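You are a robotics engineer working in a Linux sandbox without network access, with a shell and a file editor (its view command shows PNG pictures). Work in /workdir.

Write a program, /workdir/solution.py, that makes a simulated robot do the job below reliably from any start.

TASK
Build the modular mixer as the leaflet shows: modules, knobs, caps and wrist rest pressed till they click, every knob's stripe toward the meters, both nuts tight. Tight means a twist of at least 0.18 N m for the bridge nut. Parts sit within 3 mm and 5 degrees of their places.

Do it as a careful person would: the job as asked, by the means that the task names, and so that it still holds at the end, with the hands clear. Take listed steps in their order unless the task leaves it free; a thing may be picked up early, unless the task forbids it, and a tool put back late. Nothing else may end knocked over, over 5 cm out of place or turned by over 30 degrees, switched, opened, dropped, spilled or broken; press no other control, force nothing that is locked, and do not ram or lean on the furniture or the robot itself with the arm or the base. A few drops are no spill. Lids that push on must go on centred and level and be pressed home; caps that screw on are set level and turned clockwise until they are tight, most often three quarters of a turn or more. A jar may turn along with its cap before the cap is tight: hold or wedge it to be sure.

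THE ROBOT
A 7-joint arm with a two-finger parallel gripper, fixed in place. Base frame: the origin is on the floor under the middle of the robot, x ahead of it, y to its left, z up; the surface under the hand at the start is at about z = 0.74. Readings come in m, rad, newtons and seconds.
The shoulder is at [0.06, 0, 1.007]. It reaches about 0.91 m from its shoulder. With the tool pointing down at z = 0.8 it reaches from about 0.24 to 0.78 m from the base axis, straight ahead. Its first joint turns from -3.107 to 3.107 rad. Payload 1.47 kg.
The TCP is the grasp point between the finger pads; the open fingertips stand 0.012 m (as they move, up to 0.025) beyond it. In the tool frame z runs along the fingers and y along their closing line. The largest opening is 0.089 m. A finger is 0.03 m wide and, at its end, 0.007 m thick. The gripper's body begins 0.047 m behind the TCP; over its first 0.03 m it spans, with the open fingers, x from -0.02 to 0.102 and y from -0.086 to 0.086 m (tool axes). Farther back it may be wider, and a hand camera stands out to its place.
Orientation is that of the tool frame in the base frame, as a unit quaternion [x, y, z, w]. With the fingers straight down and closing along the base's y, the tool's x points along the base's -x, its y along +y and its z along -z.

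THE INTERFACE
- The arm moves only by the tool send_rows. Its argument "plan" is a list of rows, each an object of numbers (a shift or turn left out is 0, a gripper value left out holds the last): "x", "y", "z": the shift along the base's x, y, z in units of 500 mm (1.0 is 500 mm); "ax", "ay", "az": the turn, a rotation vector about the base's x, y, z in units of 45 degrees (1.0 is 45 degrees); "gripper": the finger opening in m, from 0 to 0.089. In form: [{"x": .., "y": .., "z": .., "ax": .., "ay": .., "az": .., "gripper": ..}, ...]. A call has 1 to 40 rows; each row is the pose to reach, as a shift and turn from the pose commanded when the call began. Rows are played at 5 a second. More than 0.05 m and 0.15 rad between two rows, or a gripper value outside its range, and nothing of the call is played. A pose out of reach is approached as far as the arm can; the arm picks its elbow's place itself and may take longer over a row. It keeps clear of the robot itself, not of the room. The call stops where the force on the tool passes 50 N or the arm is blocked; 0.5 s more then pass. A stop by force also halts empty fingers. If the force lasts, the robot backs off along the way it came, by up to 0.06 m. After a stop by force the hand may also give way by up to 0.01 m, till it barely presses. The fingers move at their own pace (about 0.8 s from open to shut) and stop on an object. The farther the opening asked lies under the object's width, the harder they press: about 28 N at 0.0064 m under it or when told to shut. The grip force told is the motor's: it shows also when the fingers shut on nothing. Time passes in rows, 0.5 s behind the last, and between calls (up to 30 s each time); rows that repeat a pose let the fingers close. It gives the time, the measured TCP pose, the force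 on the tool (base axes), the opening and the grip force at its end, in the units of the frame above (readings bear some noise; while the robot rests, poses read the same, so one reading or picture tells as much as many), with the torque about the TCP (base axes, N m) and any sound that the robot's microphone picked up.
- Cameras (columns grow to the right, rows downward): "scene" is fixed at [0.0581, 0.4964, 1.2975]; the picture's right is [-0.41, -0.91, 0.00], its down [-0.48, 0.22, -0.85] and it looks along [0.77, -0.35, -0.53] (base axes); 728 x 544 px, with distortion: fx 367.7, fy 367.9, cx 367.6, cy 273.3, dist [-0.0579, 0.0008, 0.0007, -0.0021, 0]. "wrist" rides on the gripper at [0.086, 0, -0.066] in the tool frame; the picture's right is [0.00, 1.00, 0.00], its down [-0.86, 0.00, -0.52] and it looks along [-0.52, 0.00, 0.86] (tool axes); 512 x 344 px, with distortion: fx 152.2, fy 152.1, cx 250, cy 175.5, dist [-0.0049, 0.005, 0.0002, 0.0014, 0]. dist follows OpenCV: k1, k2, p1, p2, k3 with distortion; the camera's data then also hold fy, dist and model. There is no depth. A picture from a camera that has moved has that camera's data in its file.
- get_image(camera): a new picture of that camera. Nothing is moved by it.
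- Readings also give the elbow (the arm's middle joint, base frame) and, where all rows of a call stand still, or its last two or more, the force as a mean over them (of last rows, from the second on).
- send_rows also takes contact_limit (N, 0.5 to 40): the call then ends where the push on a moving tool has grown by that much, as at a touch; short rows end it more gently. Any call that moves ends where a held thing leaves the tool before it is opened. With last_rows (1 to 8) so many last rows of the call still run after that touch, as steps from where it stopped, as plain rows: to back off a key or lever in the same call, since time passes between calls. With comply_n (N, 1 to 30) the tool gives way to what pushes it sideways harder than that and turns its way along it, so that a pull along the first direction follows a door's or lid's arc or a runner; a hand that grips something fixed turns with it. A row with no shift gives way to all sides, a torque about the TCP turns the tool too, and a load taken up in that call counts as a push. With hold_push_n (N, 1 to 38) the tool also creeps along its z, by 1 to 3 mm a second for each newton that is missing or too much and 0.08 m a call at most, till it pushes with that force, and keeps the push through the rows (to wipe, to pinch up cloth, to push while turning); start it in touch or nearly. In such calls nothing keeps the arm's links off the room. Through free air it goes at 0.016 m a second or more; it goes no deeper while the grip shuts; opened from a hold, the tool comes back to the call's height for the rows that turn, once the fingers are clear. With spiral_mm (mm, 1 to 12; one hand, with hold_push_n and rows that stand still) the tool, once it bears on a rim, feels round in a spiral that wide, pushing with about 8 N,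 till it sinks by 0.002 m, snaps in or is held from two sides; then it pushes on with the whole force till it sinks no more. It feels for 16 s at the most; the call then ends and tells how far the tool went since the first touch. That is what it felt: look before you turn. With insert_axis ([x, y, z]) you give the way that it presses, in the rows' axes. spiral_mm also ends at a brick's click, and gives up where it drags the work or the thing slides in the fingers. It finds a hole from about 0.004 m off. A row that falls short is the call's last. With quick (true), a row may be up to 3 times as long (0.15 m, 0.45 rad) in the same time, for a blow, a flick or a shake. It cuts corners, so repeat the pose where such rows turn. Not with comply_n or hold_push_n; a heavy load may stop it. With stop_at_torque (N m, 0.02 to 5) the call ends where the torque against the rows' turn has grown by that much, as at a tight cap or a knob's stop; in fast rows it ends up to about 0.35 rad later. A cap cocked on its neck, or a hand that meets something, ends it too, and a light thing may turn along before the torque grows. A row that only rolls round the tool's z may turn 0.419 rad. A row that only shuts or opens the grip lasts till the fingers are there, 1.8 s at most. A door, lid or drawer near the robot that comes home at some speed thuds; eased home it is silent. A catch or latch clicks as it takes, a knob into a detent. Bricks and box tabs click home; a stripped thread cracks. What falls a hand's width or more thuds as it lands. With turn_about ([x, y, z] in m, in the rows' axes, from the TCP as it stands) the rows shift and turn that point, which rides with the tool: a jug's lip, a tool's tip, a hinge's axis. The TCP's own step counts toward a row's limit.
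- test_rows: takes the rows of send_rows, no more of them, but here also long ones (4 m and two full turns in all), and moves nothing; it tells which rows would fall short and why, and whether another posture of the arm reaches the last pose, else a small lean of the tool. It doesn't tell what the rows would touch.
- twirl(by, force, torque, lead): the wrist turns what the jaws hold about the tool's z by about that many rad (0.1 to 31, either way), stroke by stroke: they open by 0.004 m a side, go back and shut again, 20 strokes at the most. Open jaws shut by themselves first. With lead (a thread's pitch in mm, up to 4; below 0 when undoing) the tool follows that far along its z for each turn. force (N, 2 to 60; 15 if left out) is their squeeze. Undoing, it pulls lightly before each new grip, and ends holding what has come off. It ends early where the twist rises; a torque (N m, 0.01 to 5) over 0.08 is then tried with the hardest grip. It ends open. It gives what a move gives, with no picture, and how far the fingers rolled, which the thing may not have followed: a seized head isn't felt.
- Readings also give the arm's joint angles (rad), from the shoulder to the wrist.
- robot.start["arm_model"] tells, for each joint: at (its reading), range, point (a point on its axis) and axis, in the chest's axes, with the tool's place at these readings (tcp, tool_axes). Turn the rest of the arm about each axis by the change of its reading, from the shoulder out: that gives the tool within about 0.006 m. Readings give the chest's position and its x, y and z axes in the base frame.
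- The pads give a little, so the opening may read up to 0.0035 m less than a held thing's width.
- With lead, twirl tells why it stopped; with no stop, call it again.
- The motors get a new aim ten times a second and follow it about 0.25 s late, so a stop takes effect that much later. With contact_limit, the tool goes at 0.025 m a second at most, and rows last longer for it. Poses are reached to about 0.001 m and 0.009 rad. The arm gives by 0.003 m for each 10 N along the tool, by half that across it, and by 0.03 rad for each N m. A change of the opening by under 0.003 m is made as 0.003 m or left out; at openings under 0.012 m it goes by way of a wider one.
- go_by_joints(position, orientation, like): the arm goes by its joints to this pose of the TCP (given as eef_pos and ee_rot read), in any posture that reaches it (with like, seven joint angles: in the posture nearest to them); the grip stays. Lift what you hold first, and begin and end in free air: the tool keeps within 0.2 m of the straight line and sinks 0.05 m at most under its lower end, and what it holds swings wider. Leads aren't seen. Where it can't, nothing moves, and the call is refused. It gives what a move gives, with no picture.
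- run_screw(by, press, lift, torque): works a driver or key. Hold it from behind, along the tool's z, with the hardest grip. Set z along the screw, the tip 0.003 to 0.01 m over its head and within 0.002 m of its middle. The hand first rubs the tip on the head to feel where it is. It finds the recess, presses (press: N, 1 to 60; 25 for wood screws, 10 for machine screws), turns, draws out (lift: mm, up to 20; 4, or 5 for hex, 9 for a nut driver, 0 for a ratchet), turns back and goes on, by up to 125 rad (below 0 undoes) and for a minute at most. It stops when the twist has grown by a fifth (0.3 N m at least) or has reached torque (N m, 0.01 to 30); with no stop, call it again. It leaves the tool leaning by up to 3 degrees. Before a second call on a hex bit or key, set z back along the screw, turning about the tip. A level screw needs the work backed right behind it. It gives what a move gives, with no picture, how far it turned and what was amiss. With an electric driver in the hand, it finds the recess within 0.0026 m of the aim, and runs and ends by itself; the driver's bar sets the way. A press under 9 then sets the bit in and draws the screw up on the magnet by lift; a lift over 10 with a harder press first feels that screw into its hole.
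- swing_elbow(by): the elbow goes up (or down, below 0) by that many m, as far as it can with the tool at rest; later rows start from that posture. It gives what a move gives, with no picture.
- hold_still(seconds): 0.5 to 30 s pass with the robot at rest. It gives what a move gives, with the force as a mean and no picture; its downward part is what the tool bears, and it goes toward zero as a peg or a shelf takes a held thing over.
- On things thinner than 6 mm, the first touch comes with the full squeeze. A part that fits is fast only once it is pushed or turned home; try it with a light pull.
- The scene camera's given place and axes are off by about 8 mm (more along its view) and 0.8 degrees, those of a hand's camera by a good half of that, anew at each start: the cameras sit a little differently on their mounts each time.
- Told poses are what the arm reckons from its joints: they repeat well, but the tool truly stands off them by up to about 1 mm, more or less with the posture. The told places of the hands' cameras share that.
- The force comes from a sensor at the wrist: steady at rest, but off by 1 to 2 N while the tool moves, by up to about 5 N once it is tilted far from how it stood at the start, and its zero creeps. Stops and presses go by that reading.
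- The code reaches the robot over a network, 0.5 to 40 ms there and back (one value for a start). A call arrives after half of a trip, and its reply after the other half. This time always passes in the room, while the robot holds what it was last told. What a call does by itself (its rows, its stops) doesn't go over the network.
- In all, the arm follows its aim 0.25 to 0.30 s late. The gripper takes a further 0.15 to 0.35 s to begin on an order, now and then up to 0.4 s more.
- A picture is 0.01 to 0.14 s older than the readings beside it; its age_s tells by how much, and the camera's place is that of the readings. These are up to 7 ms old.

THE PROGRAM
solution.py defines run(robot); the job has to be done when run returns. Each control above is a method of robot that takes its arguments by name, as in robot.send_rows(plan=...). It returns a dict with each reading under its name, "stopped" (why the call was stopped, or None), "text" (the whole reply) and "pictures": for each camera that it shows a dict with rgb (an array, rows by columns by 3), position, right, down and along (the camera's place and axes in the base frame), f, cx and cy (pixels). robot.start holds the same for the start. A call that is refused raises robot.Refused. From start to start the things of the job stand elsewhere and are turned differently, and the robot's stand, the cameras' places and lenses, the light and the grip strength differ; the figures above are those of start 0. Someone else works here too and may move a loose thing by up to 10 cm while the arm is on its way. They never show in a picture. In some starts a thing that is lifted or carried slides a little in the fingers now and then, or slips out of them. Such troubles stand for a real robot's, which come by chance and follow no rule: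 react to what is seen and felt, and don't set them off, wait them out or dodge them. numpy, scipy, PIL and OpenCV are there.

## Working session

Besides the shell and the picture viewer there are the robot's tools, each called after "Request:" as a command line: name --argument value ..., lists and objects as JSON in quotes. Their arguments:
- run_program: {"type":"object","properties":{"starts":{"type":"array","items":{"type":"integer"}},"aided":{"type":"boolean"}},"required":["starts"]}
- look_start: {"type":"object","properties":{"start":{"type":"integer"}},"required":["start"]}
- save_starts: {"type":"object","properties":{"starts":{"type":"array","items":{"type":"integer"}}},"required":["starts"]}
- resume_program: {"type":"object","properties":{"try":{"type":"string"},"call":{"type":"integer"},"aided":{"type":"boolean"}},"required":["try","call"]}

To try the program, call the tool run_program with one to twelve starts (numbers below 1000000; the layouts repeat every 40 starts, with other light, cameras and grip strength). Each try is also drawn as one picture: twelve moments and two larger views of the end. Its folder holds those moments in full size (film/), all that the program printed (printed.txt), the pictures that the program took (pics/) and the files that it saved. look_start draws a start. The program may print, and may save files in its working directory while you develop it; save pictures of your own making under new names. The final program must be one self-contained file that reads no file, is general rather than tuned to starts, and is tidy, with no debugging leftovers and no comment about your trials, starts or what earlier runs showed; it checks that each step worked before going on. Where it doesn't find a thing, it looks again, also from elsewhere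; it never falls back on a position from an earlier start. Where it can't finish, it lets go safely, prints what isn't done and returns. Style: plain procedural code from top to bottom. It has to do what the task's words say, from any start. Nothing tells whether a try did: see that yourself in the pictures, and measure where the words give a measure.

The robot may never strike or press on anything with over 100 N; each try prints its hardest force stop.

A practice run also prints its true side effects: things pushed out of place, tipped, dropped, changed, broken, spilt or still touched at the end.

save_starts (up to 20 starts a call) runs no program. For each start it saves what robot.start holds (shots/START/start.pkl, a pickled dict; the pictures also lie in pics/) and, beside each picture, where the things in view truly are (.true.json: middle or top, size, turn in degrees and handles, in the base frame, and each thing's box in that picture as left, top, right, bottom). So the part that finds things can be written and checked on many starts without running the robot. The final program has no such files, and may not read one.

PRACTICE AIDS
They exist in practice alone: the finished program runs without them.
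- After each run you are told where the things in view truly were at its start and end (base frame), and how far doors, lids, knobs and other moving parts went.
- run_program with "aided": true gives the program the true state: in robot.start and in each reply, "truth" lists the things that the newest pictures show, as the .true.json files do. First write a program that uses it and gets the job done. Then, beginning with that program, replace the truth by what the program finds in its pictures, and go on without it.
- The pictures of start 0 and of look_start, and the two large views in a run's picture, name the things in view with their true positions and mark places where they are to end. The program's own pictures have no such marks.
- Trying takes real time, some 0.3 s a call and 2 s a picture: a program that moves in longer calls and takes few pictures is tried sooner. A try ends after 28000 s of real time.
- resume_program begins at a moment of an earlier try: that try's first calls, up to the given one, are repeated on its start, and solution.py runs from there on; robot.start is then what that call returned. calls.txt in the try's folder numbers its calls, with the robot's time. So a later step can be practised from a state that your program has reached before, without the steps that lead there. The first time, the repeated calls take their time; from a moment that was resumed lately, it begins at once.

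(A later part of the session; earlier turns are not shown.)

View /workdir/v/t.png

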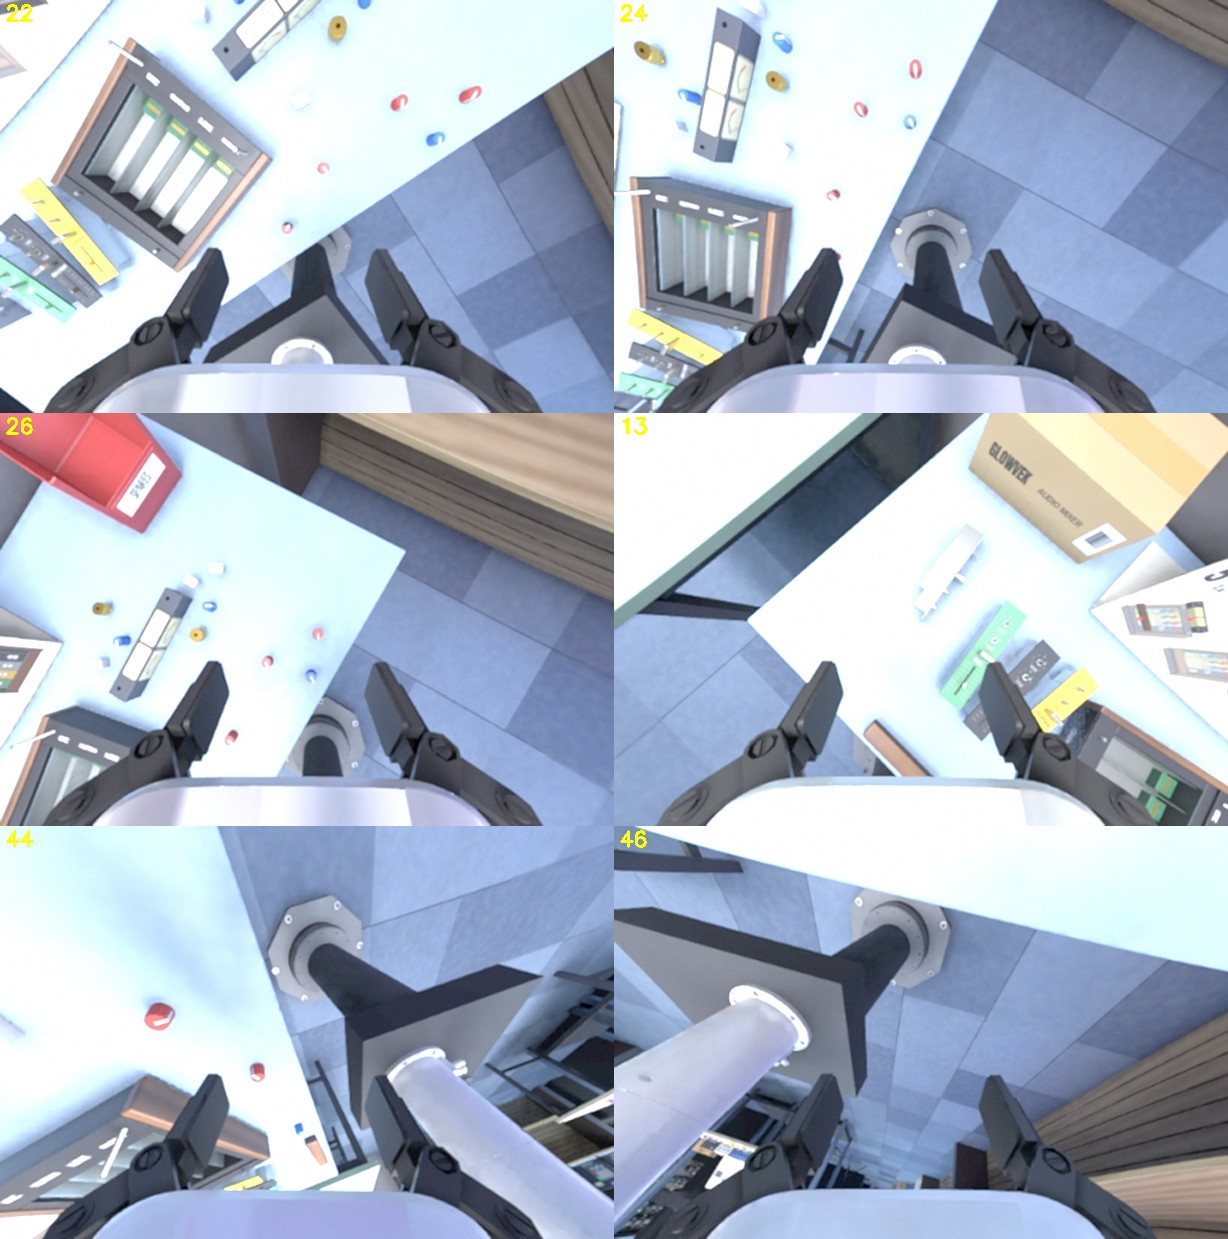

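```bash
cd /workdir; cat dev/core_find.py dev/core_parts.py
```

```text
# ---------------------------------------------------------------- views from above

CELL = 0.002
CORNER = np.array([-0.2, -1.0])
GRID = (650, 1000)


def cell_of(points):
    index = np.clip(np.rint((points[..., :2] - CORNER) / CELL).astype(int), 0, np.array(GRID) - 1)
    return index[..., 0], index[..., 1]


def cells_at(height, window=np.s_[:, :]):
    x, y = np.meshgrid(*[CORNER[i] + CELL * np.arange(GRID[i])[window[i]] for i in (0, 1)], indexing="ij")
    return np.stack([x, y, np.full(x.shape, TABLE + height)], -1)


def blur(image, sigma):
    return cv2.GaussianBlur(np.float32(image), (0, 0), sigma)


def oddness(tint, shade=0.3):
    """How far a tint is from the table's own; over 1 means that something else is there."""
    level = tint.mean(-1)
    return np.sqrt(np.sum((tint - level[..., None]) ** 2, -1) / 0.085 ** 2 + (level / shade) ** 2)


def table_colour(shots, where):
    """The colour that is both common and bright in these cells, as its logarithm."""
    points = cells_at(0)[::8, ::8][where[::8, ::8]]
    colours = np.vstack([sample(s["rgb"], project(s, points[visible(s, points)])) for s in shots])
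    colours = np.log(np.maximum(colours, 0) + 8)[::len(colours) // 1500 + 1]
    return colours[np.argmax(np.sum(oddness(colours[:, None] - colours, 0.5) < 0.7, 1) * np.exp(2 * colours.mean(1)))]


def radii():
    return np.linalg.norm(cells_at(0)[..., :2], axis=2)


def patches_of(shot):
    """The picture's logarithm at a quarter of its size; its smooth patches of about the table's colour, by number;
    and which of them shows at every fourth cell."""
    small = cv2.resize(np.log(blur(shot["rgb"], 0.6) + 8), None, fx=0.25, fy=0.25, interpolation=cv2.INTER_AREA)
    patches = ndimage.label(cv2.morphologyEx(small, cv2.MORPH_GRADIENT, np.ones((3, 3))).max(2) < 0.13)[0]
    seeds = np.bincount(patches.ravel(), (oddness(small - state["table"], 0.33) < 1).ravel())
    patches *= (seeds > 0.1 * np.bincount(patches.ravel()) + 2)[patches]
    cells, eye = cells_at(0, np.s_[::4, ::4]), camera(shot)[:3, 3]
    pixels = project(shot, cells)
    seen = in_picture(shot, pixels) & (eye[2] - TABLE > 0.35 * np.linalg.norm(cells - eye, axis=2))
    seen[seen] = ~behind(hand_boxes(shot["width"]), shot["tool"], eye, cells[seen], 0.003)
    pixels = np.int32((pixels + 0.5) / 4) * seen[..., None]
    return small, patches, patches[pixels[..., 1], pixels[..., 0]] * seen


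def table_outline(shots):
    """The cells of the table: all round the patches that are bright and plain, as those of the floor are not."""
    bare = False
    for shot in shots:
        small, patches, cells = patches_of(shot)
        level, cores = small.mean(2) - state["table"].mean(), patches * ndimage.binary_erosion(patches, np.ones((3, 3)))
        rough = np.abs(level - cv2.blur(level, (3, 3)))
        plain = [n for n in np.unique(cores)[1:] if np.sum(cores == n) > 15
                 and np.percentile(level[cores == n], 80) - 40 * np.percentile(rough[cores == n], 75) > -0.57]
        bare = bare | np.isin(cells, plain)
    hull = cv2.convexHull(np.int32(np.argwhere(ndimage.binary_opening(bare, np.ones((2, 2))))[:, ::-1] * 4))
    return cv2.fillConvexPoly(np.zeros(GRID, np.uint8), hull, 1) > 0


def tint_of(shot):
    """The picture as the logarithm of its colours over the table's colour in the same light."""
    if "tint" not in shot:
        small, patches, cells = patches_of(shot)
        top = state["top"][::4, ::4]
        on, off = (np.bincount(cells[where], minlength=patches.max() + 1) for where in (top, ~top))
        smooth, field = (patches > 0) & (on >= 0.1 * off)[patches], state["table"]
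        for shade in (0.5, 0.4, 0.3, 0.3, 0.3, 0.3):
            bare = ((oddness(small - field, shade) < 1) & smooth)[..., None]
            sums = np.concatenate([small * bare, bare], 2)
            sums = blur(sums, 2.5) + 0.05 * blur(sums, 10) + 1e-4 * np.r_[state["table"], 1]
            field = sums[..., :3] / sums[..., 3:]
        shot["tint"] = np.float32(np.log(blur(shot["rgb"], 0.6) + 8) - cv2.resize(field, shot["rgb"].shape[1::-1]))
    return shot["tint"]


def unexplained(shot, parts):
    """Which pixels show neither the hand nor one of these parts."""
    rows, columns = shot["rgb"].shape[:2]
    pixels = np.stack(np.meshgrid(np.arange(0.5, columns, 2), np.arange(0.5, rows, 2)), -1)
    eye = camera(shot)[:3, 3]
    far = eye + rays(shot, pixels.reshape(-1, 2))
    hidden = behind(hand_boxes(shot["width"]), shot["tool"], eye, far, 0.003)
    for thing in parts:
        hidden |= behind(MODELS[thing["kind"]]["boxes"], place_in(thing, shot), eye, far, 0.002)
    return cv2.resize(np.float32(~hidden).reshape(pixels.shape[:2]), (columns, rows))


def around(point, radius):
    low, high = cell_of(point[:2] - radius), cell_of(point[:2] + radius)
    return np.s_[low[0]:high[0] + 1, low[1]:high[1] + 1]


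def top_view(shots, height, on_frame=False):
    """The tint from straight above at this height, without the known parts; where it is seen; its least oddness.
    A view of what lies on the frame keeps the frame and its long parts in."""
    parts = [t for t in known() if not on_frame or all(t is not b for b in base())]
    total, least = np.zeros(GRID + (4,), np.float32), np.full(GRID, np.inf, np.float32)
    for shot in shots:
        eye = camera(shot)[:3, 3]
        window = around(eye, 1.9 * (eye[2] - TABLE))
        cells = cells_at(height, window)
        pixels = project(shot, cells)
        steep = (eye[2] - TABLE - height) / np.linalg.norm(cells - eye, axis=2)
        seen = in_picture(shot, pixels) & (sample(unexplained(shot, parts), pixels) > 0.9) & (steep > 0.45)
        tint = sample(tint_of(shot), pixels)
        total[window] += np.dstack([tint, np.ones(seen.shape)]) * (seen * steep ** 12)[..., None]
        least[window] = np.minimum(least[window], np.where(seen, oddness(tint), np.inf))
    return total[..., :3] / np.maximum(total[..., 3:], 1e-12), total[..., 3] > 0, least


def disc(radius):
    return cv2.getStructuringElement(cv2.MORPH_ELLIPSE, (2 * int(round(radius / CELL)) + 1,) * 2)


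def opened(mask, radius):
    return cv2.morphologyEx(np.uint8(mask), cv2.MORPH_OPEN, disc(radius)) > 0


def grown(mask, radius):
    return cv2.dilate(np.uint8(mask), disc(radius)) > 0


def map_table(shots):
    """The table's outline, and where tall things that aren't parts stand on it.
    The leaflet leans back from the longest straight edge that it turns to the robot."""
    state["top"] = table_outline(shots)
    tint, seen, least = top_view(shots, 0)
    coloured = (oddness(tint, np.inf) > 2) & (tint.max(2) > -0.8) & (radii() > 0.6)
    tall = opened(seen & (least > 1) & (state["top"] | coloured), 0.03)
    state["tall"] = np.float32(grown(tall, 0.012)) * 0.3
    white = np.all(np.abs(shades(blur(tint, 3)) - (0.35, 0, 0)) < (0.3, 0.15, 0.9), 2)
    paper = ndimage.label(opened(tall & white & state["top"], 0.02))[0]
    if paper.any():
        leaflet = paper == np.bincount(paper[paper > 0]).argmax()
        sheet = cells_at(0)[leaflet] * (1, 1, 0)
        ways = np.array([way for way in circle(720) if abs(wrap(heading(way) - heading(sheet.mean(0)))) < 1])
        depths = sheet[::5] @ ways.T
        back = ways[np.argmax(np.sum(depths < depths.min(0) + 0.012, 0))]
        depth = cells_at(0) @ back - np.min(sheet @ back)
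        front = (depth > -0.02) & (depth < 0.15)
        blocks = ndimage.label(tall & front & grown(leaflet, 0.14))[0]
        leaning = grown(blocks == np.bincount(blocks[leaflet & front]).argmax(), 0.012) & (depth > -0.02)
        state["tall"][leaning] = np.clip(1.9 * (depth[leaning] + 0.008), 0, 0.3)


def shades(tint):
    """A tint as redness, greenness and brightness."""
    return tint @ np.array([[1, -0.5, 1 / 3], [0, 1, 1 / 3], [-1, -0.5, 1 / 3]], np.float32)


# ---------------------------------------------------------------- finding the parts

# The long parts from above: height, length and width in mm, the sides that may then be down, how many places to try.
OUTLINES = (("module", 37, 189, 43, slice(0, 1), 10), ("module", 41, 158, 36, slice(1, 3), 12),
            ("bridge", 31, 207, 35, slice(4), 4), ("rest", 15, 206, 29, slice(4), 4))


def peaks(score, least, apart, count):
    """The highest cells of a map, each as its index and its place."""
    score, found = score.copy(), []
    while len(found) < count and score.max() > least:
        index = np.unravel_index(score.argmax(), GRID)
        found.append((index, CORNER + CELL * np.array(index)))
        score[around(found[-1][1], apart)] = least
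    return found


def nearest(shots, point, count):
    shots = [s for s in shots if in_picture(s, project(s, point), 12)
             and not behind(hand_boxes(s["width"]), s["tool"], camera(s)[:3, 3], point[None], 0.003)[0]]
    return sorted(shots, key=lambda s: np.linalg.norm(camera(s)[:3, 3] - point))[:count]


def outlines(shots, height, length, width, count):
    """The places and headings at which a level rectangle (in mm) at this height matches the edges best."""
    tint, seen, _ = top_view(shots, height * MM)
    window = ndimage.find_objects(np.uint8(seen & grown(state["top"], 0.04)))[0]
    tint, seen = tint[window], seen[window]
    gx, gy = (g * ~grown(~seen, 0.002)[..., None] for g in np.gradient(tint, axis=(0, 1)))
    c, s = (blur(g.sum(2), 0.9)[::2, ::2] for g in (gx * gx - gy * gy, 2 * gx * gy))
    odd = blur(np.minimum(oddness(tint), 1) * seen, 1)[::2, ::2]
    u, v = np.mgrid[-45:46, -45:46] * 2 * CELL / MM
    angles, scores = np.radians(np.arange(0, 180, 2.5)), []
    for angle in angles:
        along, across = np.abs(u * np.cos(angle) + v * np.sin(angle)), np.abs(v * np.cos(angle) - u * np.sin(angle))
        slope = c * np.cos(2 * angle) + s * np.sin(2 * angle)
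        ends, sides = (1 - 0.035 / (np.sqrt(np.maximum(k * slope, 0)) + 0.035) for k in (1, -1))
        layers = [(sides, 1.0, np.maximum(1 - np.abs(across - width / 2) / 4, 0) * (along < length / 2)),
                  (ends, 0.5, np.maximum(1 - np.abs(along - length / 2) / 5, 0) * (across < width / 2)),
                  (odd, 0.6, (along < length / 2) & (across < width / 2))]
        scores.append(sum(cv2.filter2D(np.float32(image), -1, np.float32(weight * band / band.sum()))
                          for image, weight, band in layers))
    score, angle = np.zeros(GRID), np.zeros(GRID)
    score[window][::2, ::2], angle[window][::2, ::2] = np.max(scores, 0), angles[np.argmax(scores, 0)]
    return [(*place, angle[index]) for index, place in peaks(score * ~grown(~state["top"], 0.016), 0.9, 0.014, count)]


def mark_score(thing, shots):
    """Above zero if the pictures show the part's dark marks where its pose puts them, below zero if they don't."""
    marks, scores = MODELS[thing["kind"]]["marks"], [0.0]
    for shot in shots if len(marks) else ():
        place = place_in(thing, shot)
        points, beside = apply(place, marks[:, :3]), marks[:, 3:6] @ place[:3, :3].T
        sight = camera(shot)[:3, 3] - points
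        facing = np.sum(sight * (marks[:, 6:] @ place[:3, :3].T), 1) / np.linalg.norm(sight, axis=1)
        seen = (facing > 0.25) & visible(shot, points, thing)
        on, left, right = (sample(tint_of(shot), project(shot, points + s * beside)).mean(1) for s in (0, 1, -1))
        scores += list(np.clip((np.minimum(left, right) - on) / 0.12 - 1, -1, 1)[seen])
    return np.sum(scores) / (len(scores) + 3)


def colour_at(thing, points, shots):
    """The usual tint at these points of a part, as redness, greenness and brightness."""
    tints = [np.zeros((0, 3))]
    for shot in shots:
        at = apply(place_in(thing, shot), points)
        tints.append(sample(tint_of(shot), project(shot, at))[visible(shot, at, thing)])
    tints = np.vstack(tints)
    return shades(np.median(tints, 0)) if len(tints) > 2 else None


def stripe_slant(knob, shots, turn):
    """What is left of the stripe's turn beyond this one, from a line through its middle on the knob's top."""
    across, along = np.arange(-3.25, 3.3, 0.25), np.arange(0.5, 7.6, 0.5)
    points = apply(pose(turn=UP * turn), np.array([[(x, y, 18) for x in across] for y in along]) * MM)
    rows, moment, inertia = np.c_[np.ones(len(along)), -along], 0.0, 1e-6
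    for shot in shots:
        at = apply(place_in(knob, shot), points)
        light = sample(shot["rgb"], project(shot, at)).min(2)
        light = light - np.linspace(light[:, :2].mean(1), light[:, -2:].mean(1), len(across), axis=1)
        ridge = np.maximum(light - 0.4 * light.max(1, keepdims=True), 0) + 1e-9
        offsets = ridge @ across / ridge.sum(1)
        weight = seen = (visible(shot, at[:, len(across) // 2], knob) & (light.max(1) > 10)) / 0.2 ** 2
        for _ in range(3):
            spread = np.linalg.inv(rows.T @ (rows * weight[:, None]) + np.diag([1, 1e-3]))
            step = spread @ rows.T @ (weight * offsets)
            weight = seen / (1 + ((offsets - rows @ step) / 0.2) ** 2)
        moment, inertia = moment + step[1] / spread[1, 1], inertia + 1 / spread[1, 1]
    return moment / inertia


def stripe(knob, shots):
    """The turn about a knob's axis that brings the model's stripe onto the one seen, and how plainly that shows."""
    radial = np.roll(circle(120), -30, 0)
    total, count = np.zeros(120), np.zeros(120)
    for shot in shots:
        place = place_in(knob, shot)
        eye = apply(inverse(place), camera(shot)[:3, 3])
        for radius, height in ((3.5, 18), (5, 18), (6.5, 18), (8.8, 14), (9, 11), (9.2, 8), (9.3, 5)):
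            points = (radial * radius + UP * height) * MM
            facing = np.sum((eye - points) * (UP if height == 18 else radial), 1) / np.linalg.norm(eye - points, axis=1)
            seen = (facing > 0.25) & visible(shot, apply(place, points), knob)
            light = np.log(np.maximum(sample(shot["rgb"], project(shot, apply(place, points))).min(1), 0) + 40)
            side = int(round(57 / radius))
            seen &= np.roll(seen, side) & np.roll(seen, -side)
            total += seen * (light - (np.roll(light, side) + np.roll(light, -side)) / 2)
            count += seen
    total = ndimage.gaussian_filter1d(total / np.sqrt(count + 1), 1.5, mode="wrap")
    best = int(total.argmax())
    near = np.arange(-4, 5)
    weight = np.maximum(total[(best + near) % 120] - 0.7 * total[best], 1e-9)
    turn = (best + near @ weight / weight.sum()) * np.pi / 60
    return wrap(turn + stripe_slant(knob, shots, turn)), total[best] / np.sqrt(count[best] + 1)


def believed(turn):
    """How much of a knob's newly measured turn to take: a small one is mostly noise."""
    return turn * (1 - 0.7 / (1 + (turn / 0.09) ** 4))


def bonus(trial, shots):
    """What a fit gains by its marks; a module has none, but many faint edges."""
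    return 0.15 * (mark_score(trial, shots) + (trial["kind"] == "module"))


def fitted(kind, place, shots, span, turn):
    """A part of this kind fitted near this pose, with a merit that says how well the pictures bear it out."""
    trial = {"kind": kind, "pose": place, "merit": 0.0}
    shots = nearest(shots, middle(trial), 3)
    if shots:
        round_about_up = kind in ("knob", "nut") and abs(place[2, 2]) > 0.8
        found = [(fit_lying(trial, shots, span, 0 if round_about_up else turn), trial["pose"])]
        if len(shots) > 1 and found[0][0] > 0.25 and propped(trial):
            found.append((fit_propped(trial, shots) - 0.04, trial["pose"]))
            trial["pose"] = place
            found.append((refine(trial, shots, ANY_WAY) - 0.02, trial["pose"]))
        match, trial["pose"] = max(found, key=lambda f: f[0])
        trial["merit"] = match + bonus(trial, shots)
        if kind == "knob":
            angle, plain = stripe(trial, shots)
            trial["merit"] += 0.15 * np.clip(plain / 0.15 - 1, -1, 1) * (plain != 0)
            if upright(trial):
                trial["pose"] = trial["pose"] @ pose(turn=UP * angle)
    return trial


def merit(trial):
    return trial["merit"]


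def best_face(kind, place, floor, shots, faces):
    """The best fit of a part near this pose, resting on any of these sides; a small part may be turned any way."""
    trials, turn, (x, y, _) = [], 0.4 if kind in SMALL else 0.04, apply(place, MODELS[kind]["middle"])
    for down in faces:
        yaws = np.arange(8 if abs(down[2]) < 0.9 else 4 if kind == "cap" else 1) * np.pi / 4
        for yaw in yaws if kind in SMALL else heading(place[:, 0]) + np.array([0, np.pi]):
            trials.append(fitted(kind, resting(kind, down, x, y, yaw, floor), shots, 0.005, turn))
            trials[-1]["merit"] += 0.06 * upright(trials[-1])
    best = max(trials, key=merit)
    if kind == "nut" and upright(best):
        # A nut's hub shows only faintly, so one that lies upside down passes for upright unless the fits are far apart.
        return next((t for t in trials if t["pose"][2, 2] < -0.8 and t["merit"] > best["merit"] - 0.23), best)
    return best


def colour_masks(tint):
    redness, greenness, brightness = np.moveaxis(shades(tint), -1, 0)
    return {"red": (redness > 0.6) & (greenness < -0.18 * redness),
            "gold": (redness > 0.6) & (greenness > 0.03 * redness),
            "blue": redness < -0.2,
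            "white": (np.abs(redness - 0.35) < 0.17) & (np.abs(greenness) < 0.08) & (brightness > -0.25)}


def spots(shots, height, on_frame):
    """For each colour, where a spot of it the size of a knob shows at this height."""
    tint, seen, _ = top_view(shots, height, on_frame)
    allowed, found = state["top"] & (state["tall"] < 0.025), {}
    inside, outside = np.float32(disc(0.008)), np.float32(disc(0.026) - np.pad(disc(0.018), 4))
    for colour, mask in colour_masks(tint).items():
        mask = np.float32(mask & seen)
        score = cv2.filter2D(mask, -1, inside / inside.sum()) - 1.5 * cv2.filter2D(mask, -1, outside / outside.sum())
        found[colour] = [place for _, place in peaks(blur(score, 1.5) * allowed, 0.15, 0.017, 8)]
    return found


def heights(without=None):
    """How high things stand over each cell of the table, with a little to spare all round."""
    out = np.zeros(GRID, np.float32)
    for thing in known():
        if thing is not without and "grip" not in thing:
            shape, back = MODELS[thing["kind"]], inverse(thing["pose"])
            window = around(middle(thing), np.linalg.norm(shape["half"]) + 0.004)
            cells = cells_at(0.3, window)
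            enter, leave = crossing(shape["boxes"], apply(back, cells.reshape(-1, 3)), -back[:3, 2], 0.0002)
            tops = np.where(enter < leave, 0.3 - enter, 0).max(0)
            out[window] = np.maximum(out[window], tops.reshape(cells.shape[:2]))
    return cv2.dilate(out, np.ones((3, 3)))


def rise(points, relief):
    """How far the points would have to rise to be above the relief."""
    return relief[cell_of(points)] + TABLE - points[..., 2]


def core_of(kind, place):
    """Points well inside a part."""
    shape = MODELS[kind]
    shrink = np.maximum(1 - 0.005 / shape["half"], 0.6)
    return apply(place, shape["middle"] + (shape["skin"] - shape["middle"]) * shrink)


def adopt(trials, least):
    """Take the best fits for the missing parts, where no other part is; places that have misled before count less."""
    for trial in trials:
        misled = [at for kind, at in state["misled"] if kind == trial["kind"]]
        trial["worth"] = trial["merit"] - 0.08 * sum(np.linalg.norm(middle(trial) - at) < 0.015 for at in misled)
    for trial in sorted(trials, key=lambda t: -t["worth"]):
        wanted = [t for t in missing(trial["kind"]) if trial.get("colour") in (None, t["colour"])]
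        among_tall_things = state["tall"][cell_of(middle(trial))] > 0.08
        if not wanted or trial["worth"] < least or "last seen" in wanted[0] and among_tall_things:
            continue
        if np.mean(rise(core_of(trial["kind"], trial["pose"]), heights()) > 0.002) < 0.2:
            wanted[0]["pose"] = trial["pose"]


def colour_fits(trial, shots):
    """Whether a long part has the colour of its kind: the wrist rest is brown, the bridge dark at its ends."""
    shape = MODELS[trial["kind"]]
    top = shape["middle"] - underside(trial["pose"]) * shape["half"]
    ends = top + np.outer([-98, -94, -80, -75, 75, 80, 94, 98], (MM, 0, 0))
    colour = None if trial["kind"] == "module" else colour_at(trial, ends, nearest(shots, middle(trial), 3))
    if colour is None:
        return True
    if trial["kind"] == "rest":
        return 0.38 < colour[0] < 1.2 and colour[1] < 0.1
    return colour[0] < 0.45 and colour[2] < -0.4


def long_trials(shots):
    """Fits of the missing long parts where their outlines show on the table."""
    trials = []
    for kind, height, length, width, faces, count in OUTLINES:
        for x, y, yaw in outlines(shots, height, length, width, count) if missing(kind) else ():
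            places = [resting(kind, down, x, y, yaw + end) for down in RESTS_ON[kind][faces] for end in (0, np.pi)]
            trials.append(max((fitted(kind, place, shots, 0.013, 0.04) for place in places), key=merit))
    return [t for t in trials if t["merit"] > 0.55 and colour_fits(t, shots)]


def find_long(shots, fallen=()):
    """Look for the missing long parts on the table, and among these fits of fallen ones."""
    for least in (0.7, 0.61, 0.55):
        adopt(long_trials(shots) + list(fallen), least)


def find_small(shots, floor, all_faces):
    """Look for the missing small parts on what stands about so high: the table, the frame's deck or the bridge."""
    wanted = {t["colour"]: t["kind"] for t in missing() if t["kind"] in SMALL}
    found, trials = spots(shots, floor + 0.013, floor > 0) if wanted else {}, []
    relief = heights()
    for colour, kind in wanted.items():
        for place in found[colour]:
            if -0.01 < relief[cell_of(place)] - floor < 0.028:
                faces = RESTS_ON[kind] if all_faces else SIDES[:1]
                trials.append(dict(best_face(kind, flat(*place, 0), TABLE + floor, shots, faces), colour=colour))
    adopt(trials, 0.55 if all_faces else 0.48)


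def find(shots, fallen):
    """Look for all missing parts in these pictures; one that has been lost may also lie on the frame."""
    find_long(shots, fallen)
    lost = any("last seen" in t for t in missing())
    for floor, all_faces in [(0, False), (0, True)] + [(DECK, True), (DECK + 0.03, True)] * lost:
        find_small(shots, floor, all_faces)


def strange_places(shots):
    """Where the table shows something that no known part explains, the largest first."""
    _, seen, least = top_view(shots, 0.005)
    odd = opened(seen & (least > 1.2) & ~grown(~state["top"], 0.01) & (state["tall"] == 0) & (heights() == 0), 0.006)
    return [np.r_[place, TABLE] for _, place in peaks(blur(odd, 12), 0.03, 0.07, 6)]


def gone(thing, shot):
    """Whether the picture shows bare table where a loose part should be."""
    shape = MODELS[thing["kind"]]
    steps = np.linspace(-0.8, 0.8, 13)[:, None] * np.eye(3)[shape["half"].argmax()] * shape["half"]
    points = apply(thing["pose"], shape["middle"] + steps * (0.4 if thing["kind"] in SMALL else 1))
    points[:, 2] += 0.5 * np.min(shape["half"])
    eye = camera(shot)[:3, 3]
    seen = visible(shot, points, None, thing) & (eye[2] - points[:, 2] > 0.6 * np.linalg.norm(eye - points, axis=1))
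    bare = oddness(sample(tint_of(shot), project(shot, points))) < 0.55
    return np.sum(bare & seen) > (11 if thing["kind"] in SMALL else 1)


def module_name(module, shots, names):
    """Which of these names the colour of an upright module's plate stands for."""
    plate = np.array([(x, y, 37) for x in (-15, 15) for y in (-88, -20, 10, 20, 45, 55, 75, 85)]) * MM
    colour = colour_at(module, plate, shots)
    return None if colour is None else min(names, key=lambda name: np.linalg.norm((colour - PLATES[name]) * (1, 2, 1)))
```

```bash
cd /workdir; cat dev/core_job.py
```

```text
# ---------------------------------------------------------------- looking

def view(point, distance, spin=None, aside=0.045):
    """A picture of a point from about this far in front of the fingers, the hand as upright as its reach allows."""
    spin = np.clip(spin_of(state["aim"]), -1.5, 1.5) if spin is None else spin
    part, relief, choices = held(), ground(0.01), []
    points = hand_skin(state["width"] if part else WIDE)
    if part:
        points = np.vstack([points, apply(part["grip"], MODELS[part["kind"]]["skin"])])
    for tilt in (0, 0.2, 0.4, 0.6, 0.8, -0.3):
        for turn, side in product((0, 0.6, -0.6, 1.3, -1.3), (aside, aside - 0.045, aside + 0.045)):
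            tool = outward(heading(point), np.hypot(*point[:2]), point[2], tilt, np.clip(spin + turn, -2.4, 2.4))
            tool = tool @ pose((-side, 0, -distance))
            up = max(0, lift_for(tool, points, relief) + 0.02)
            tool = shifted(tool, UP * up)
            cost = abs(tilt) + 0.3 * abs(turn) + 4 * abs(side - aside) + 12 * up + 9 * (not reachable(tool, 0.012))
            choices.append((cost, tool))
    travel(min(choices, key=lambda c: c[0])[1], None if part else WIDE)
    return look()


def all_round(point, distance, aside):
    """Pictures of a point from three sides."""
    first = np.copysign(2.1, spin_of(state["aim"]))
    return [view(point, distance, spin, aside) for spin in (first, 0.0, -first)]


def survey():
    """Pictures of the whole table from high up, in a fan that goes each way till the table ends."""
    first, shots = state["azimuth"], []
    for way in (1, -1):
        for i in range(way < 0, 7):
            azimuth = first + 0.42 * way * i
            ray = np.outer(np.arange(0.35, 0.75, 0.01), (np.cos(azimuth), np.sin(azimuth)))
            if abs(azimuth) > 2.3 or i > 1 and np.sum(table_outline(shots)[cell_of(ray)]) < 3:
                break
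            for radius, tilt in ((0.38, 0.35), (0.56, 0.6))[::1 - 2 * (i % 2)]:
                target = outward(azimuth, radius, 0.96, tilt)
                travel(target, None if held() else WIDE)
                shots.append(look())
            if "table" not in state:
                state["table"] = table_colour(shots, np.abs(radii() - 0.6) < 0.2)
    return shots


def first_look():
    """Survey the table, find the frame and with it the camera's true place on the hand, then find the parts."""
    frame, shots = things[0], survey()
    state["table"] = table_colour(shots, table_outline(shots) & (radii() < 0.75))
    map_table(shots)
    guesses, close, fits_found = outlines(shots, 45, 233, 244, 9), [], []
    among_parts = (radii() < 0.72) | (np.linalg.norm(cells_at(0)[..., :2] - guesses[0][:2], axis=2) < 0.22)
    state["tall"][among_parts & (state["tall"] > 0.07)] = 0.07
    for x, y, yaw in guesses:
        if not close or np.hypot(x - centre[0], y - centre[1]) > 0.08:
            centre = np.array([x, y, TABLE + 0.045])
            close = [view(centre, 0.115, spin) for spin in (-2.2, -0.75, 0.75, 2.2)]
        for quarter in range(4):
            frame["pose"], state["mount"] = flat(x, y, yaw + quarter * np.pi / 2), np.eye(4)
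            fits_found.append((calibrate(frame, close), frame["pose"], state["mount"]))
        match, frame["pose"], state["mount"] = max(fits_found, key=lambda f: f[0])
        if match > 0.68 and len(fits_found) > 4:
            break
    if match < 0.5:
        raise RuntimeError("the frame isn't found")
    shots += close
    refine(frame, shots, ON_TABLE, camera_too=True)
    state["tall"] *= 0
    find_long(shots)
    map_table(shots)
    hunt(shots)


def find_frame(shots):
    frame, trials = things[0], []
    for x, y, yaw in outlines(shots, 45, 233, 244, 6):
        for quarter in range(4):
            put(frame, flat(x, y, yaw + quarter * np.pi / 2))
            trials.append((fit_lying(frame, nearest(shots, middle(frame), 3) or shots, 0.016, 0.04), frame["pose"]))
    match, place = max(trials, key=lambda t: t[0], default=(0, None))
    put(frame, place if match > 0.5 else None)


def hunt(shots, fallen=()):
    """Find what is missing in these pictures, and in closer ones of whatever they leave unexplained."""
    looked = []
    for _ in range(4):
        if things[0]["pose"] is None:
            find_frame(shots)
        if things[0]["pose"] is not None:
            find(shots, fallen)
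        places = strange_places(shots) if missing() else []
        places = [p for p in places if all(np.linalg.norm(p - q) > 0.05 for q in looked)]
        if not places:
            return
        looked.append(places[0])
        shots = shots + [view(places[0], 0.12, spin) for spin in (-1.0, 1.0)]


def lose(thing):
    """Forget where a part is. If that was only a guess since it was last seen, the place is noted as misleading."""
    if "last seen" in thing:
        state["misled"].append((thing["kind"], middle(thing)))
    thing.setdefault("last seen", middle(thing))
    put(thing, None)


def recover():
    """Find the missing parts again: round the place where one was last seen, then round the frame, then everywhere."""
    for point in [t["last seen"] for t in missing() if "last seen" in t][:1] + [middle(t) for t in known()[:1]]:
        if missing():
            shots = all_round(np.r_[point[:2], TABLE + 0.03], 0.13, 0.005)
            hunt(shots, fallen_trials(shots))
    if missing():
        shots = survey()
        for shot in shots:
            notice(shot)
        hunt(shots)
        for thing in missing():
            thing["tries"] += 4
    for thing in loose():
        if "last seen" in thing and thing["pose"] is not None:
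            thing["tries"] += 1
            inspect(thing)


def notice(shot):
    """Forget the places of loose parts that this picture shows to be gone."""
    for thing in loose():
        if thing["pose"][2, 3] < TABLE + 0.04 and gone(thing, shot):
            kind, place, thing["pose"] = thing["kind"], thing["pose"], None
            there = kind not in ("bridge", "rest") and merit(fitted(kind, place, [shot], 0.002, 0.02)) > 0.55
            thing["pose"] = place
            if not there:
                lose(thing)


def confirm(thing, shots, allowed):
    """Fit a loose part anew in close pictures; if it isn't within so much of where it was, it counts as lost."""
    before = middle(thing)
    kind, place = thing["kind"], thing["pose"]
    put(thing, None)
    trial = fitted(kind, place, shots, 0.006, 0.1 if kind in SMALL else 0.04)
    turn = turn_between(place, trial["pose"])[2] * (kind == "knob" and upright(trial))
    put(thing, trial["pose"] @ pose(turn=UP * (believed(turn) - turn)))
    if trial["merit"] < 0.45 or np.linalg.norm(middle(thing) - before) > allowed:
        lose(thing)
    for shot in shots:
        notice(shot)
    return thing["pose"] is not None


def inspect(thing):
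    """Take a close look at a loose part: where it is, which side is down and, for a module, which one it is.
    One that doesn't plainly stand on the table is looked at aslant from three sides."""
    kind, place, centre = thing["kind"], thing["pose"], middle(thing)
    distance, floor = 0.07 if kind in SMALL else 0.1, TABLE + lowest(place, MODELS[kind]["corners"])
    any_face = kind in SMALL or kind != "module" and not propped(thing)
    for aslant in [True] if propped(thing) or kind == "rest" else [False, True]:
        shots = all_round(centre, distance - 0.015, -0.03) if aslant else [view(centre, distance)]
        if not any_face:
            break
        put(thing, None)
        trial = best_face(kind, place, floor, shots, RESTS_ON[kind])
        put(thing, trial["pose"])
        if upright(trial) and trial["merit"] > 0.7:
            break
    if kind == "module":
        put(thing, None)
        either_end = [fitted(kind, place @ pose(turn=UP * end), shots, 0.006, 0.04) for end in (0, np.pi)]
        put(thing, max(either_end, key=merit)["pose"])
    if not confirm(thing, shots, 0.012 if propped(thing) else 0.008):
        return False
    thing.pop("last seen", None)
    if kind == "module":
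        names = [name for name in BAYS if all(t["colour"] != name for t in things if "seat" in t)]
        thing["colour"] = module_name(thing, shots, names) if upright(thing) else None
    return True


def see_grip(thing, shot):
    """Measure how a part sits in the fingers: to one side of where it was taken, or else slid down between them."""
    centre, small, fits_found = MODELS[thing["kind"]]["middle"], thing["kind"] in SMALL, []
    as_taken = shifted(thing["grip"], thing["taken"] - apply(thing["grip"], centre))
    for start, spans, freedom in ((as_taken, {0: 0.003}, (0.003, 0.002, 0.0007)),
                                  (thing["grip"], {2: 0.009}, (0.0007, 0.002, 0.003))):
        thing["grip"] = start
        search(thing, [shot], spans | {1: 0.0025} | ({} if small else {4: 0.06}))
        match = refine(thing, [shot], (*freedom, 0.02, 0.015 if small else 0.05, 0.02))
        off = apply(thing["grip"], centre) - thing["taken"]
        sideways = 150 * (abs(off[0]) - 0.0015) if small else 40 * (abs(off[0]) - 0.002)
        doubt = max(sideways, 0) + 40 * max(-off[2] - 0.002, 0) + 0.06 * (2 in spans)
        fits_found.append((match - doubt, thing["grip"]))
    match, thing["grip"] = max(fits_found, key=lambda f: f[0])
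    if thing["kind"] == "knob":
        angle, plain = stripe(thing, [shot])
        if plain > 0.15:
            thing["grip"] = thing["grip"] @ pose(turn=UP * believed(angle))
    return match


# ---------------------------------------------------------------- handling

def still_held(thing):
    """Whether the part is still between the fingers; if it isn't, the hand opens and the part counts as lost."""
    if "grip" not in thing:
        return False
    thing["pose"] = state["tool"] @ thing["grip"]
    if state["reply"]["finger_force"] > 10 and thing["width"] - 0.005 < state["width"] < thing["widest"]:
        return True
    del thing["grip"]
    lose(thing)
    set_grip(max(thing["width"], state["width"]) + 0.008)
    move(shifted(state["aim"], UP * 0.05))
    return False


def pick(thing, plan):
    """Look once more from just above, then go down and pinch the part. Returns whether it is held."""
    opening, tool = plan["opening"], thing["pose"] @ plan["reach"]
    wide = min(opening + 0.035, WIDE)
    if lift_for(tool, hand_skin(wide), state["tall"]) > 0.035:
        wide = opening
    if travel(over(tool, wide, 0.035), wide):
        state["balked"].append(tool)
        return False
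    if not confirm(thing, [look()], 0.004) or missing():
        return False
    exact, relief = thing["pose"] @ plan["reach"], ground(without=thing)
    if lift_for(exact, hand_skin(opening), relief) < 0.0005:
        tool = exact
    elif np.linalg.norm((exact - tool)[:3, 3]) > 0.002 or lift_for(tool, hand_skin(opening), relief) > 0.0005:
        state["balked"].append(tool)
        return False
    start = over(tool, opening, 0.015)
    move(shifted(tool, UP * max(state["aim"][2, 3] - tool[2, 3], 0.015)), opening)
    way_down = tool[:3, 3] - start[:3, 3]
    stopped = settle(start, 0.001) or move(shifted(state["aim"], way_down), step=0.005, contact_limit=6)
    if stopped and state["tool"][2, 3] - tool[2, 3] > 0.003:
        state["balked"].append(tool)
        move(start)
        return False
    set_grip(0.0)
    short = apply(inverse(state["tool"]), exact[:3, 3]) * (1, 0, 1)
    thing.update(grip=shifted(plan["grip"], short), width=plan["width"], widest=plan["widest"], origin=thing["pose"])
    thing["taken"] = apply(thing["grip"], MODELS[thing["kind"]]["middle"])
    return still_held(thing)


def let_go(thing):
    """Open the fingers a little and draw back along them."""
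    thing["pose"] = state["tool"] @ thing.pop("grip")
    set_grip(state["width"] + 0.009)
    back = state["aim"] if abs(state["aim"][2, 1]) < 0.3 else state["aim"] @ pose((0, 0, -0.025))
    play(straight(state["aim"], back, 0.006) + straight(back, shifted(back, UP * 0.04), 0.015))


def put_down(thing, landing, side):
    """Carry the held part to this pose on the table and let go of it there; it will come to rest on that side."""
    tool = landing @ inverse(thing["grip"])
    tool = shifted(tool, UP * max(-0.004, 0.001 - lowest(tool, hand_skin(state["width"] + 0.009))))
    travel(shifted(tool, UP * 0.02))
    if still_held(thing):
        move(tool, step=0.002, contact_limit=3)
    if still_held(thing):
        let_go(thing)
        put(thing, laid(thing["kind"], thing["pose"], side))


def put_aside(thing):
    """Put the held part down on the nearest free place, or else where it came from."""
    side = underside(thing["pose"])
    put_down(thing, next(landings(thing, dict(thing, lean=side)), thing["origin"]), side)


def above_seat(thing, seat):
    return (state["tool"] @ thing["grip"] - things[0]["pose"] @ seat)[2, 3]


def see_frame(shot):
    """Fit the frame anew in this picture. Returns whether it is where it was; if not, it is looked for."""
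    frame = things[0]
    before = middle(frame)
    if fit_lying(frame, [shot], 0.005, 0.02) > 0.4:
        return np.linalg.norm(middle(frame) - before) < 0.003
    lose(frame)
    recover()
    if frame["pose"] is None:
        raise RuntimeError("the frame isn't found")
    del frame["last seen"]
    return False


def line_up(thing, seat):
    """Bring the held part just above its seat, measuring both in one picture. Returns whether it is there."""
    frame, clear = things[0], FITTING[thing["kind"]][0]
    for _ in range(4):
        hover = shifted(frame["pose"] @ seat, UP * (clear + 0.008)) @ inverse(thing["grip"])
        if np.linalg.norm(hover[:3, 3] - state["aim"][:3, 3]) > 0.02:
            travel(hover)
        else:
            move(hover, step=0.01)
        if not still_held(thing):
            return False
        shot = look()
        if not see_frame(shot):
            continue
        match = see_grip(thing, shot)
        tool = frame["pose"] @ seat @ inverse(thing["grip"])
        if match < 0.3 or not reachable(tool) or lift_for(tool, hand_skin(state["width"] + 0.004), ground()) > 0.002:
            return False
        if np.linalg.norm(turn_between(tool, hover)) < 0.1 and np.linalg.norm((tool - hover)[:2, 3]) < 0.004:
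            return not settle(shifted(tool, UP * clear), 0.0004) and still_held(thing)
    return False


def push(force, aside=0.0, **more):
    play([shifted(state["aim"], aside)] * 6, hold_push_n=force, insert_axis=[0, 0, -1], **more)


def clicked():
    return "snap" in state["heard"]


def feed_in(thing, seat):
    """Lower the held part into its seat, feeling for the way in if it stands on a rim, and push it as the fingers can.
    One that is down without a click may be off its middle: it is eased to each side and pushed again.
    Returns whether it went in; a part that is wedged on the way has not, nor has a nut that meets no thread."""
    clear, inside, forces = FITTING[thing["kind"]][:3]
    move(shifted(state["aim"], -UP * (clear + 0.002)), step=0.002, contact_limit=3)
    before, spirals, goal = np.inf, 0, 0.002 if thing["kind"] in ("bridge", "nut") else inside
    while still_held(thing) and above_seat(thing, seat) > goal and not clicked():
        stuck, before = before - above_seat(thing, seat) < 0.0015, above_seat(thing, seat)
        if stuck and (spirals == 2 or before < inside):
            break
        push(8, **({"spiral_mm": 3 + spirals} if stuck else {}))
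        spirals += stuck
    for force in forces:
        if not clicked() and still_held(thing) and above_seat(thing, seat) < inside:
            push(force)
    for way in circle(4) if forces else ():
        if not clicked() and still_held(thing) and above_seat(thing, seat) < 0.003:
            push(3, flat(0, 0, heading(state["aim"][:3, 3]))[:3, :3] @ way * -0.002)
            push(forces[-1])
    if thing["kind"] == "nut":
        return "grip" in thing and 0.003 < above_seat(thing, seat) < inside
    return clicked() or "grip" in thing and above_seat(thing, seat) < (0.005 if forces else inside)


def tamp(thing, seat, along=0.0):
    """Press on a part in its seat with the shut fingertips, harder and harder till it clicks.
    Returns how far it then stands above its seat."""
    top = np.array([along, -0.003 * (thing["kind"] == "module"), 2 * MODELS[thing["kind"]]["half"][2]])
    tool = pose(apply(things[0]["pose"] @ seat, top) + UP * fingertip(0), state["aim"][:3, :3])
    height = max(state["aim"][2, 3] - tool[2, 3], FITTING[thing["kind"]][1] + 0.006)
    move(pose(np.r_[state["aim"][:2, 3], tool[2, 3] + height], tool[:3, :3]))
    move(shifted(tool, UP * height), 0.0)
    move(shifted(tool, -UP * 0.002), step=0.004, contact_limit=3)
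    for force in FITTING[thing["kind"]][3]:
        if not clicked():
            push(force)
    left = state["tool"][2, 3] - tool[2, 3]
    thing["pose"] = shifted(things[0]["pose"] @ seat, UP * left)
    move(shifted(state["aim"], UP * 0.03))
    return left


def press_home(thing, seat):
    """Let go of a part in its seat and press it home from above, unless it has clicked. Returns whether it is home."""
    if "grip" in thing:
        let_go(thing)
    for along in (0, 0.055, -0.055) if thing["kind"] in ("bridge", "rest") else (0,):
        if clicked() or tamp(thing, seat, along) < 0.002 and thing["kind"] == "bridge":
            return True
    return clicked()


def tighten(nut, seat):
    """Screw down the nut that the fingers hold on its stud. Returns whether it came down and tight."""
    nut["pose"], reason = state["tool"] @ nut.pop("grip"), None
    for _ in range(6):
        reason = take_reading(state["robot"].twirl(by=20, force=15, torque=0.28, lead=1.0))["stopped"]
        state["aim"] = state["tool"]
        if reason:
            break
    move(shifted(state["aim"], UP * 0.03))
    left = tamp(nut, seat)
    if left > 0.003 or left > -0.003 and not any(word in (reason or "") for word in ("torque", "too hard")):
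        raise RuntimeError("a nut doesn't come down tight")
    return left > -0.003


def mount(thing, seat):
    """Put the held part on its seat, or else put it aside."""
    for _ in range(3):
        state["heard"] = ""
        if not line_up(thing, seat):
            break
        if feed_in(thing, seat):
            if tighten(thing, seat) if thing["kind"] == "nut" else press_home(thing, seat):
                thing["seat"], thing["pose"] = seat, things[0]["pose"] @ seat
            return
        if "grip" not in thing:
            return
        rise_by = FITTING[thing["kind"]][0] + 0.01 - above_seat(thing, seat)
        if move(shifted(state["tool"], UP * rise_by), step=0.004, contact_limit=14) and still_held(thing):
            let_go(thing)
            lose(thing)
            return
    if still_held(thing):
        put_aside(thing)


def stripe_error(knob, shots):
    """How far a mounted knob is turned off its place."""
    place, knob["pose"] = knob["pose"], None
    trial = fitted("knob", place, shots, 0.001, 0)
    knob["pose"] = place
    return wrap(heading(trial["pose"][:, 0]) - heading(place[:, 0]))


def check_stripes():
    """Look at each module's knobs from close above. A knob that has clicked is fast: one that is off is only noted."""
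    for x in BAYS.values():
        pair = [t for t in things if t["kind"] == "knob" and abs(t["seat"][0, 3] - x * MM) < MM]
        point = np.mean([middle(t) for t in pair], 0) + UP * 0.009
        shots = [view(point, 0.035, spin, 0.07) for spin in (-1.5, 1.5)]
        if all(see_frame(shot) for shot in shots):
            for knob in pair:
                knob["askew"] = abs(stripe_error(knob, shots)) > np.radians(5)


# ---------------------------------------------------------------- the job

def advance(thing):
    """Take one part one step on: mount it, turn it over, or move it or its neighbour so that the hand gets at it."""
    thing["tries"] += 1
    if abs(state["reply"]["joint angles"][2]) > 0.7:
        unwind(withdraw())
    if not inspect(thing) or missing():
        return
    plan = plan_next(thing)
    if not plan:
        thing, plan = plan_clearing(thing)
    state["heard"] = ""
    if not plan or not pick(thing, plan):
        return
    under = [s for s in free_seats(thing) if np.abs(things[0]["pose"] @ s - thing["pose"])[:3, 3].max() < 0.004]
    if under and clicked():
        let_go(thing)
        thing["seat"], thing["pose"] = under[0], things[0]["pose"] @ under[0]
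    elif "seat" in plan:
        mount(thing, plan["seat"])
    else:
        put_down(thing, plan["landing"], plan["side"])


def effort(thing):
    """A guess at how hard it is to mount this part next; one that lies on the frame or on another part comes first."""
    direct, way = plan_mounting(thing, ground()), np.linalg.norm(middle(thing) - middle(things[0]))
    return 0.3 * thing["tries"] + (not direct) + 0.5 * (not upright(thing)) + way - 2.5 * propped(thing)


def build():
    first_look()
    for kind in ("module", "knob", "cap", "bridge", "rest", "nut"):
        for thing in things:
            thing["tries"] *= thing["kind"] != kind
        while left := [t for t in things if t["kind"] == kind and "seat" not in t]:
            if max(t["tries"] for t in left + things[:1]) >= PATIENCE:
                raise RuntimeError("a %s can't be found or mounted" % kind)
            if missing():
                recover()
            else:
                advance(min(left + [t for t in loose() if propped(t)], key=effort))
        if kind == "knob":
            check_stripes()


def finish():
    """Put down what is held, take the hand away and say how things stand."""
    if held() and still_held(held()):
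        put_aside(held())
    withdraw()
    left = [" ".join(filter(None, (t["colour"], t["kind"]))) for t in things[1:] if "seat" not in t or t.get("askew")]
    print("Not in place: " + ", ".join(left) if left else "The mixer is built.")


def run(robot):
    state.clear()
    state.update(robot=robot, bias=np.zeros(3), mount=np.eye(4), tall=np.zeros(GRID, np.float32),
                 heard="", misled=[], balked=[])
    things[:] = [{"kind": kind, "colour": None if kind in ("frame", "module") else colour, "pose": None, "tries": 0}
                 for kind, colour, _ in [("frame", None, None)] + SEATS]
    take_reading(robot.start)
    state["aim"], state["azimuth"] = state["tool"], heading(state["tool"][:3, 3])
    try:
        unwind(state["azimuth"])
        build()
    except Exception as reason:
        print("Stopped:", reason)
    finish()
```

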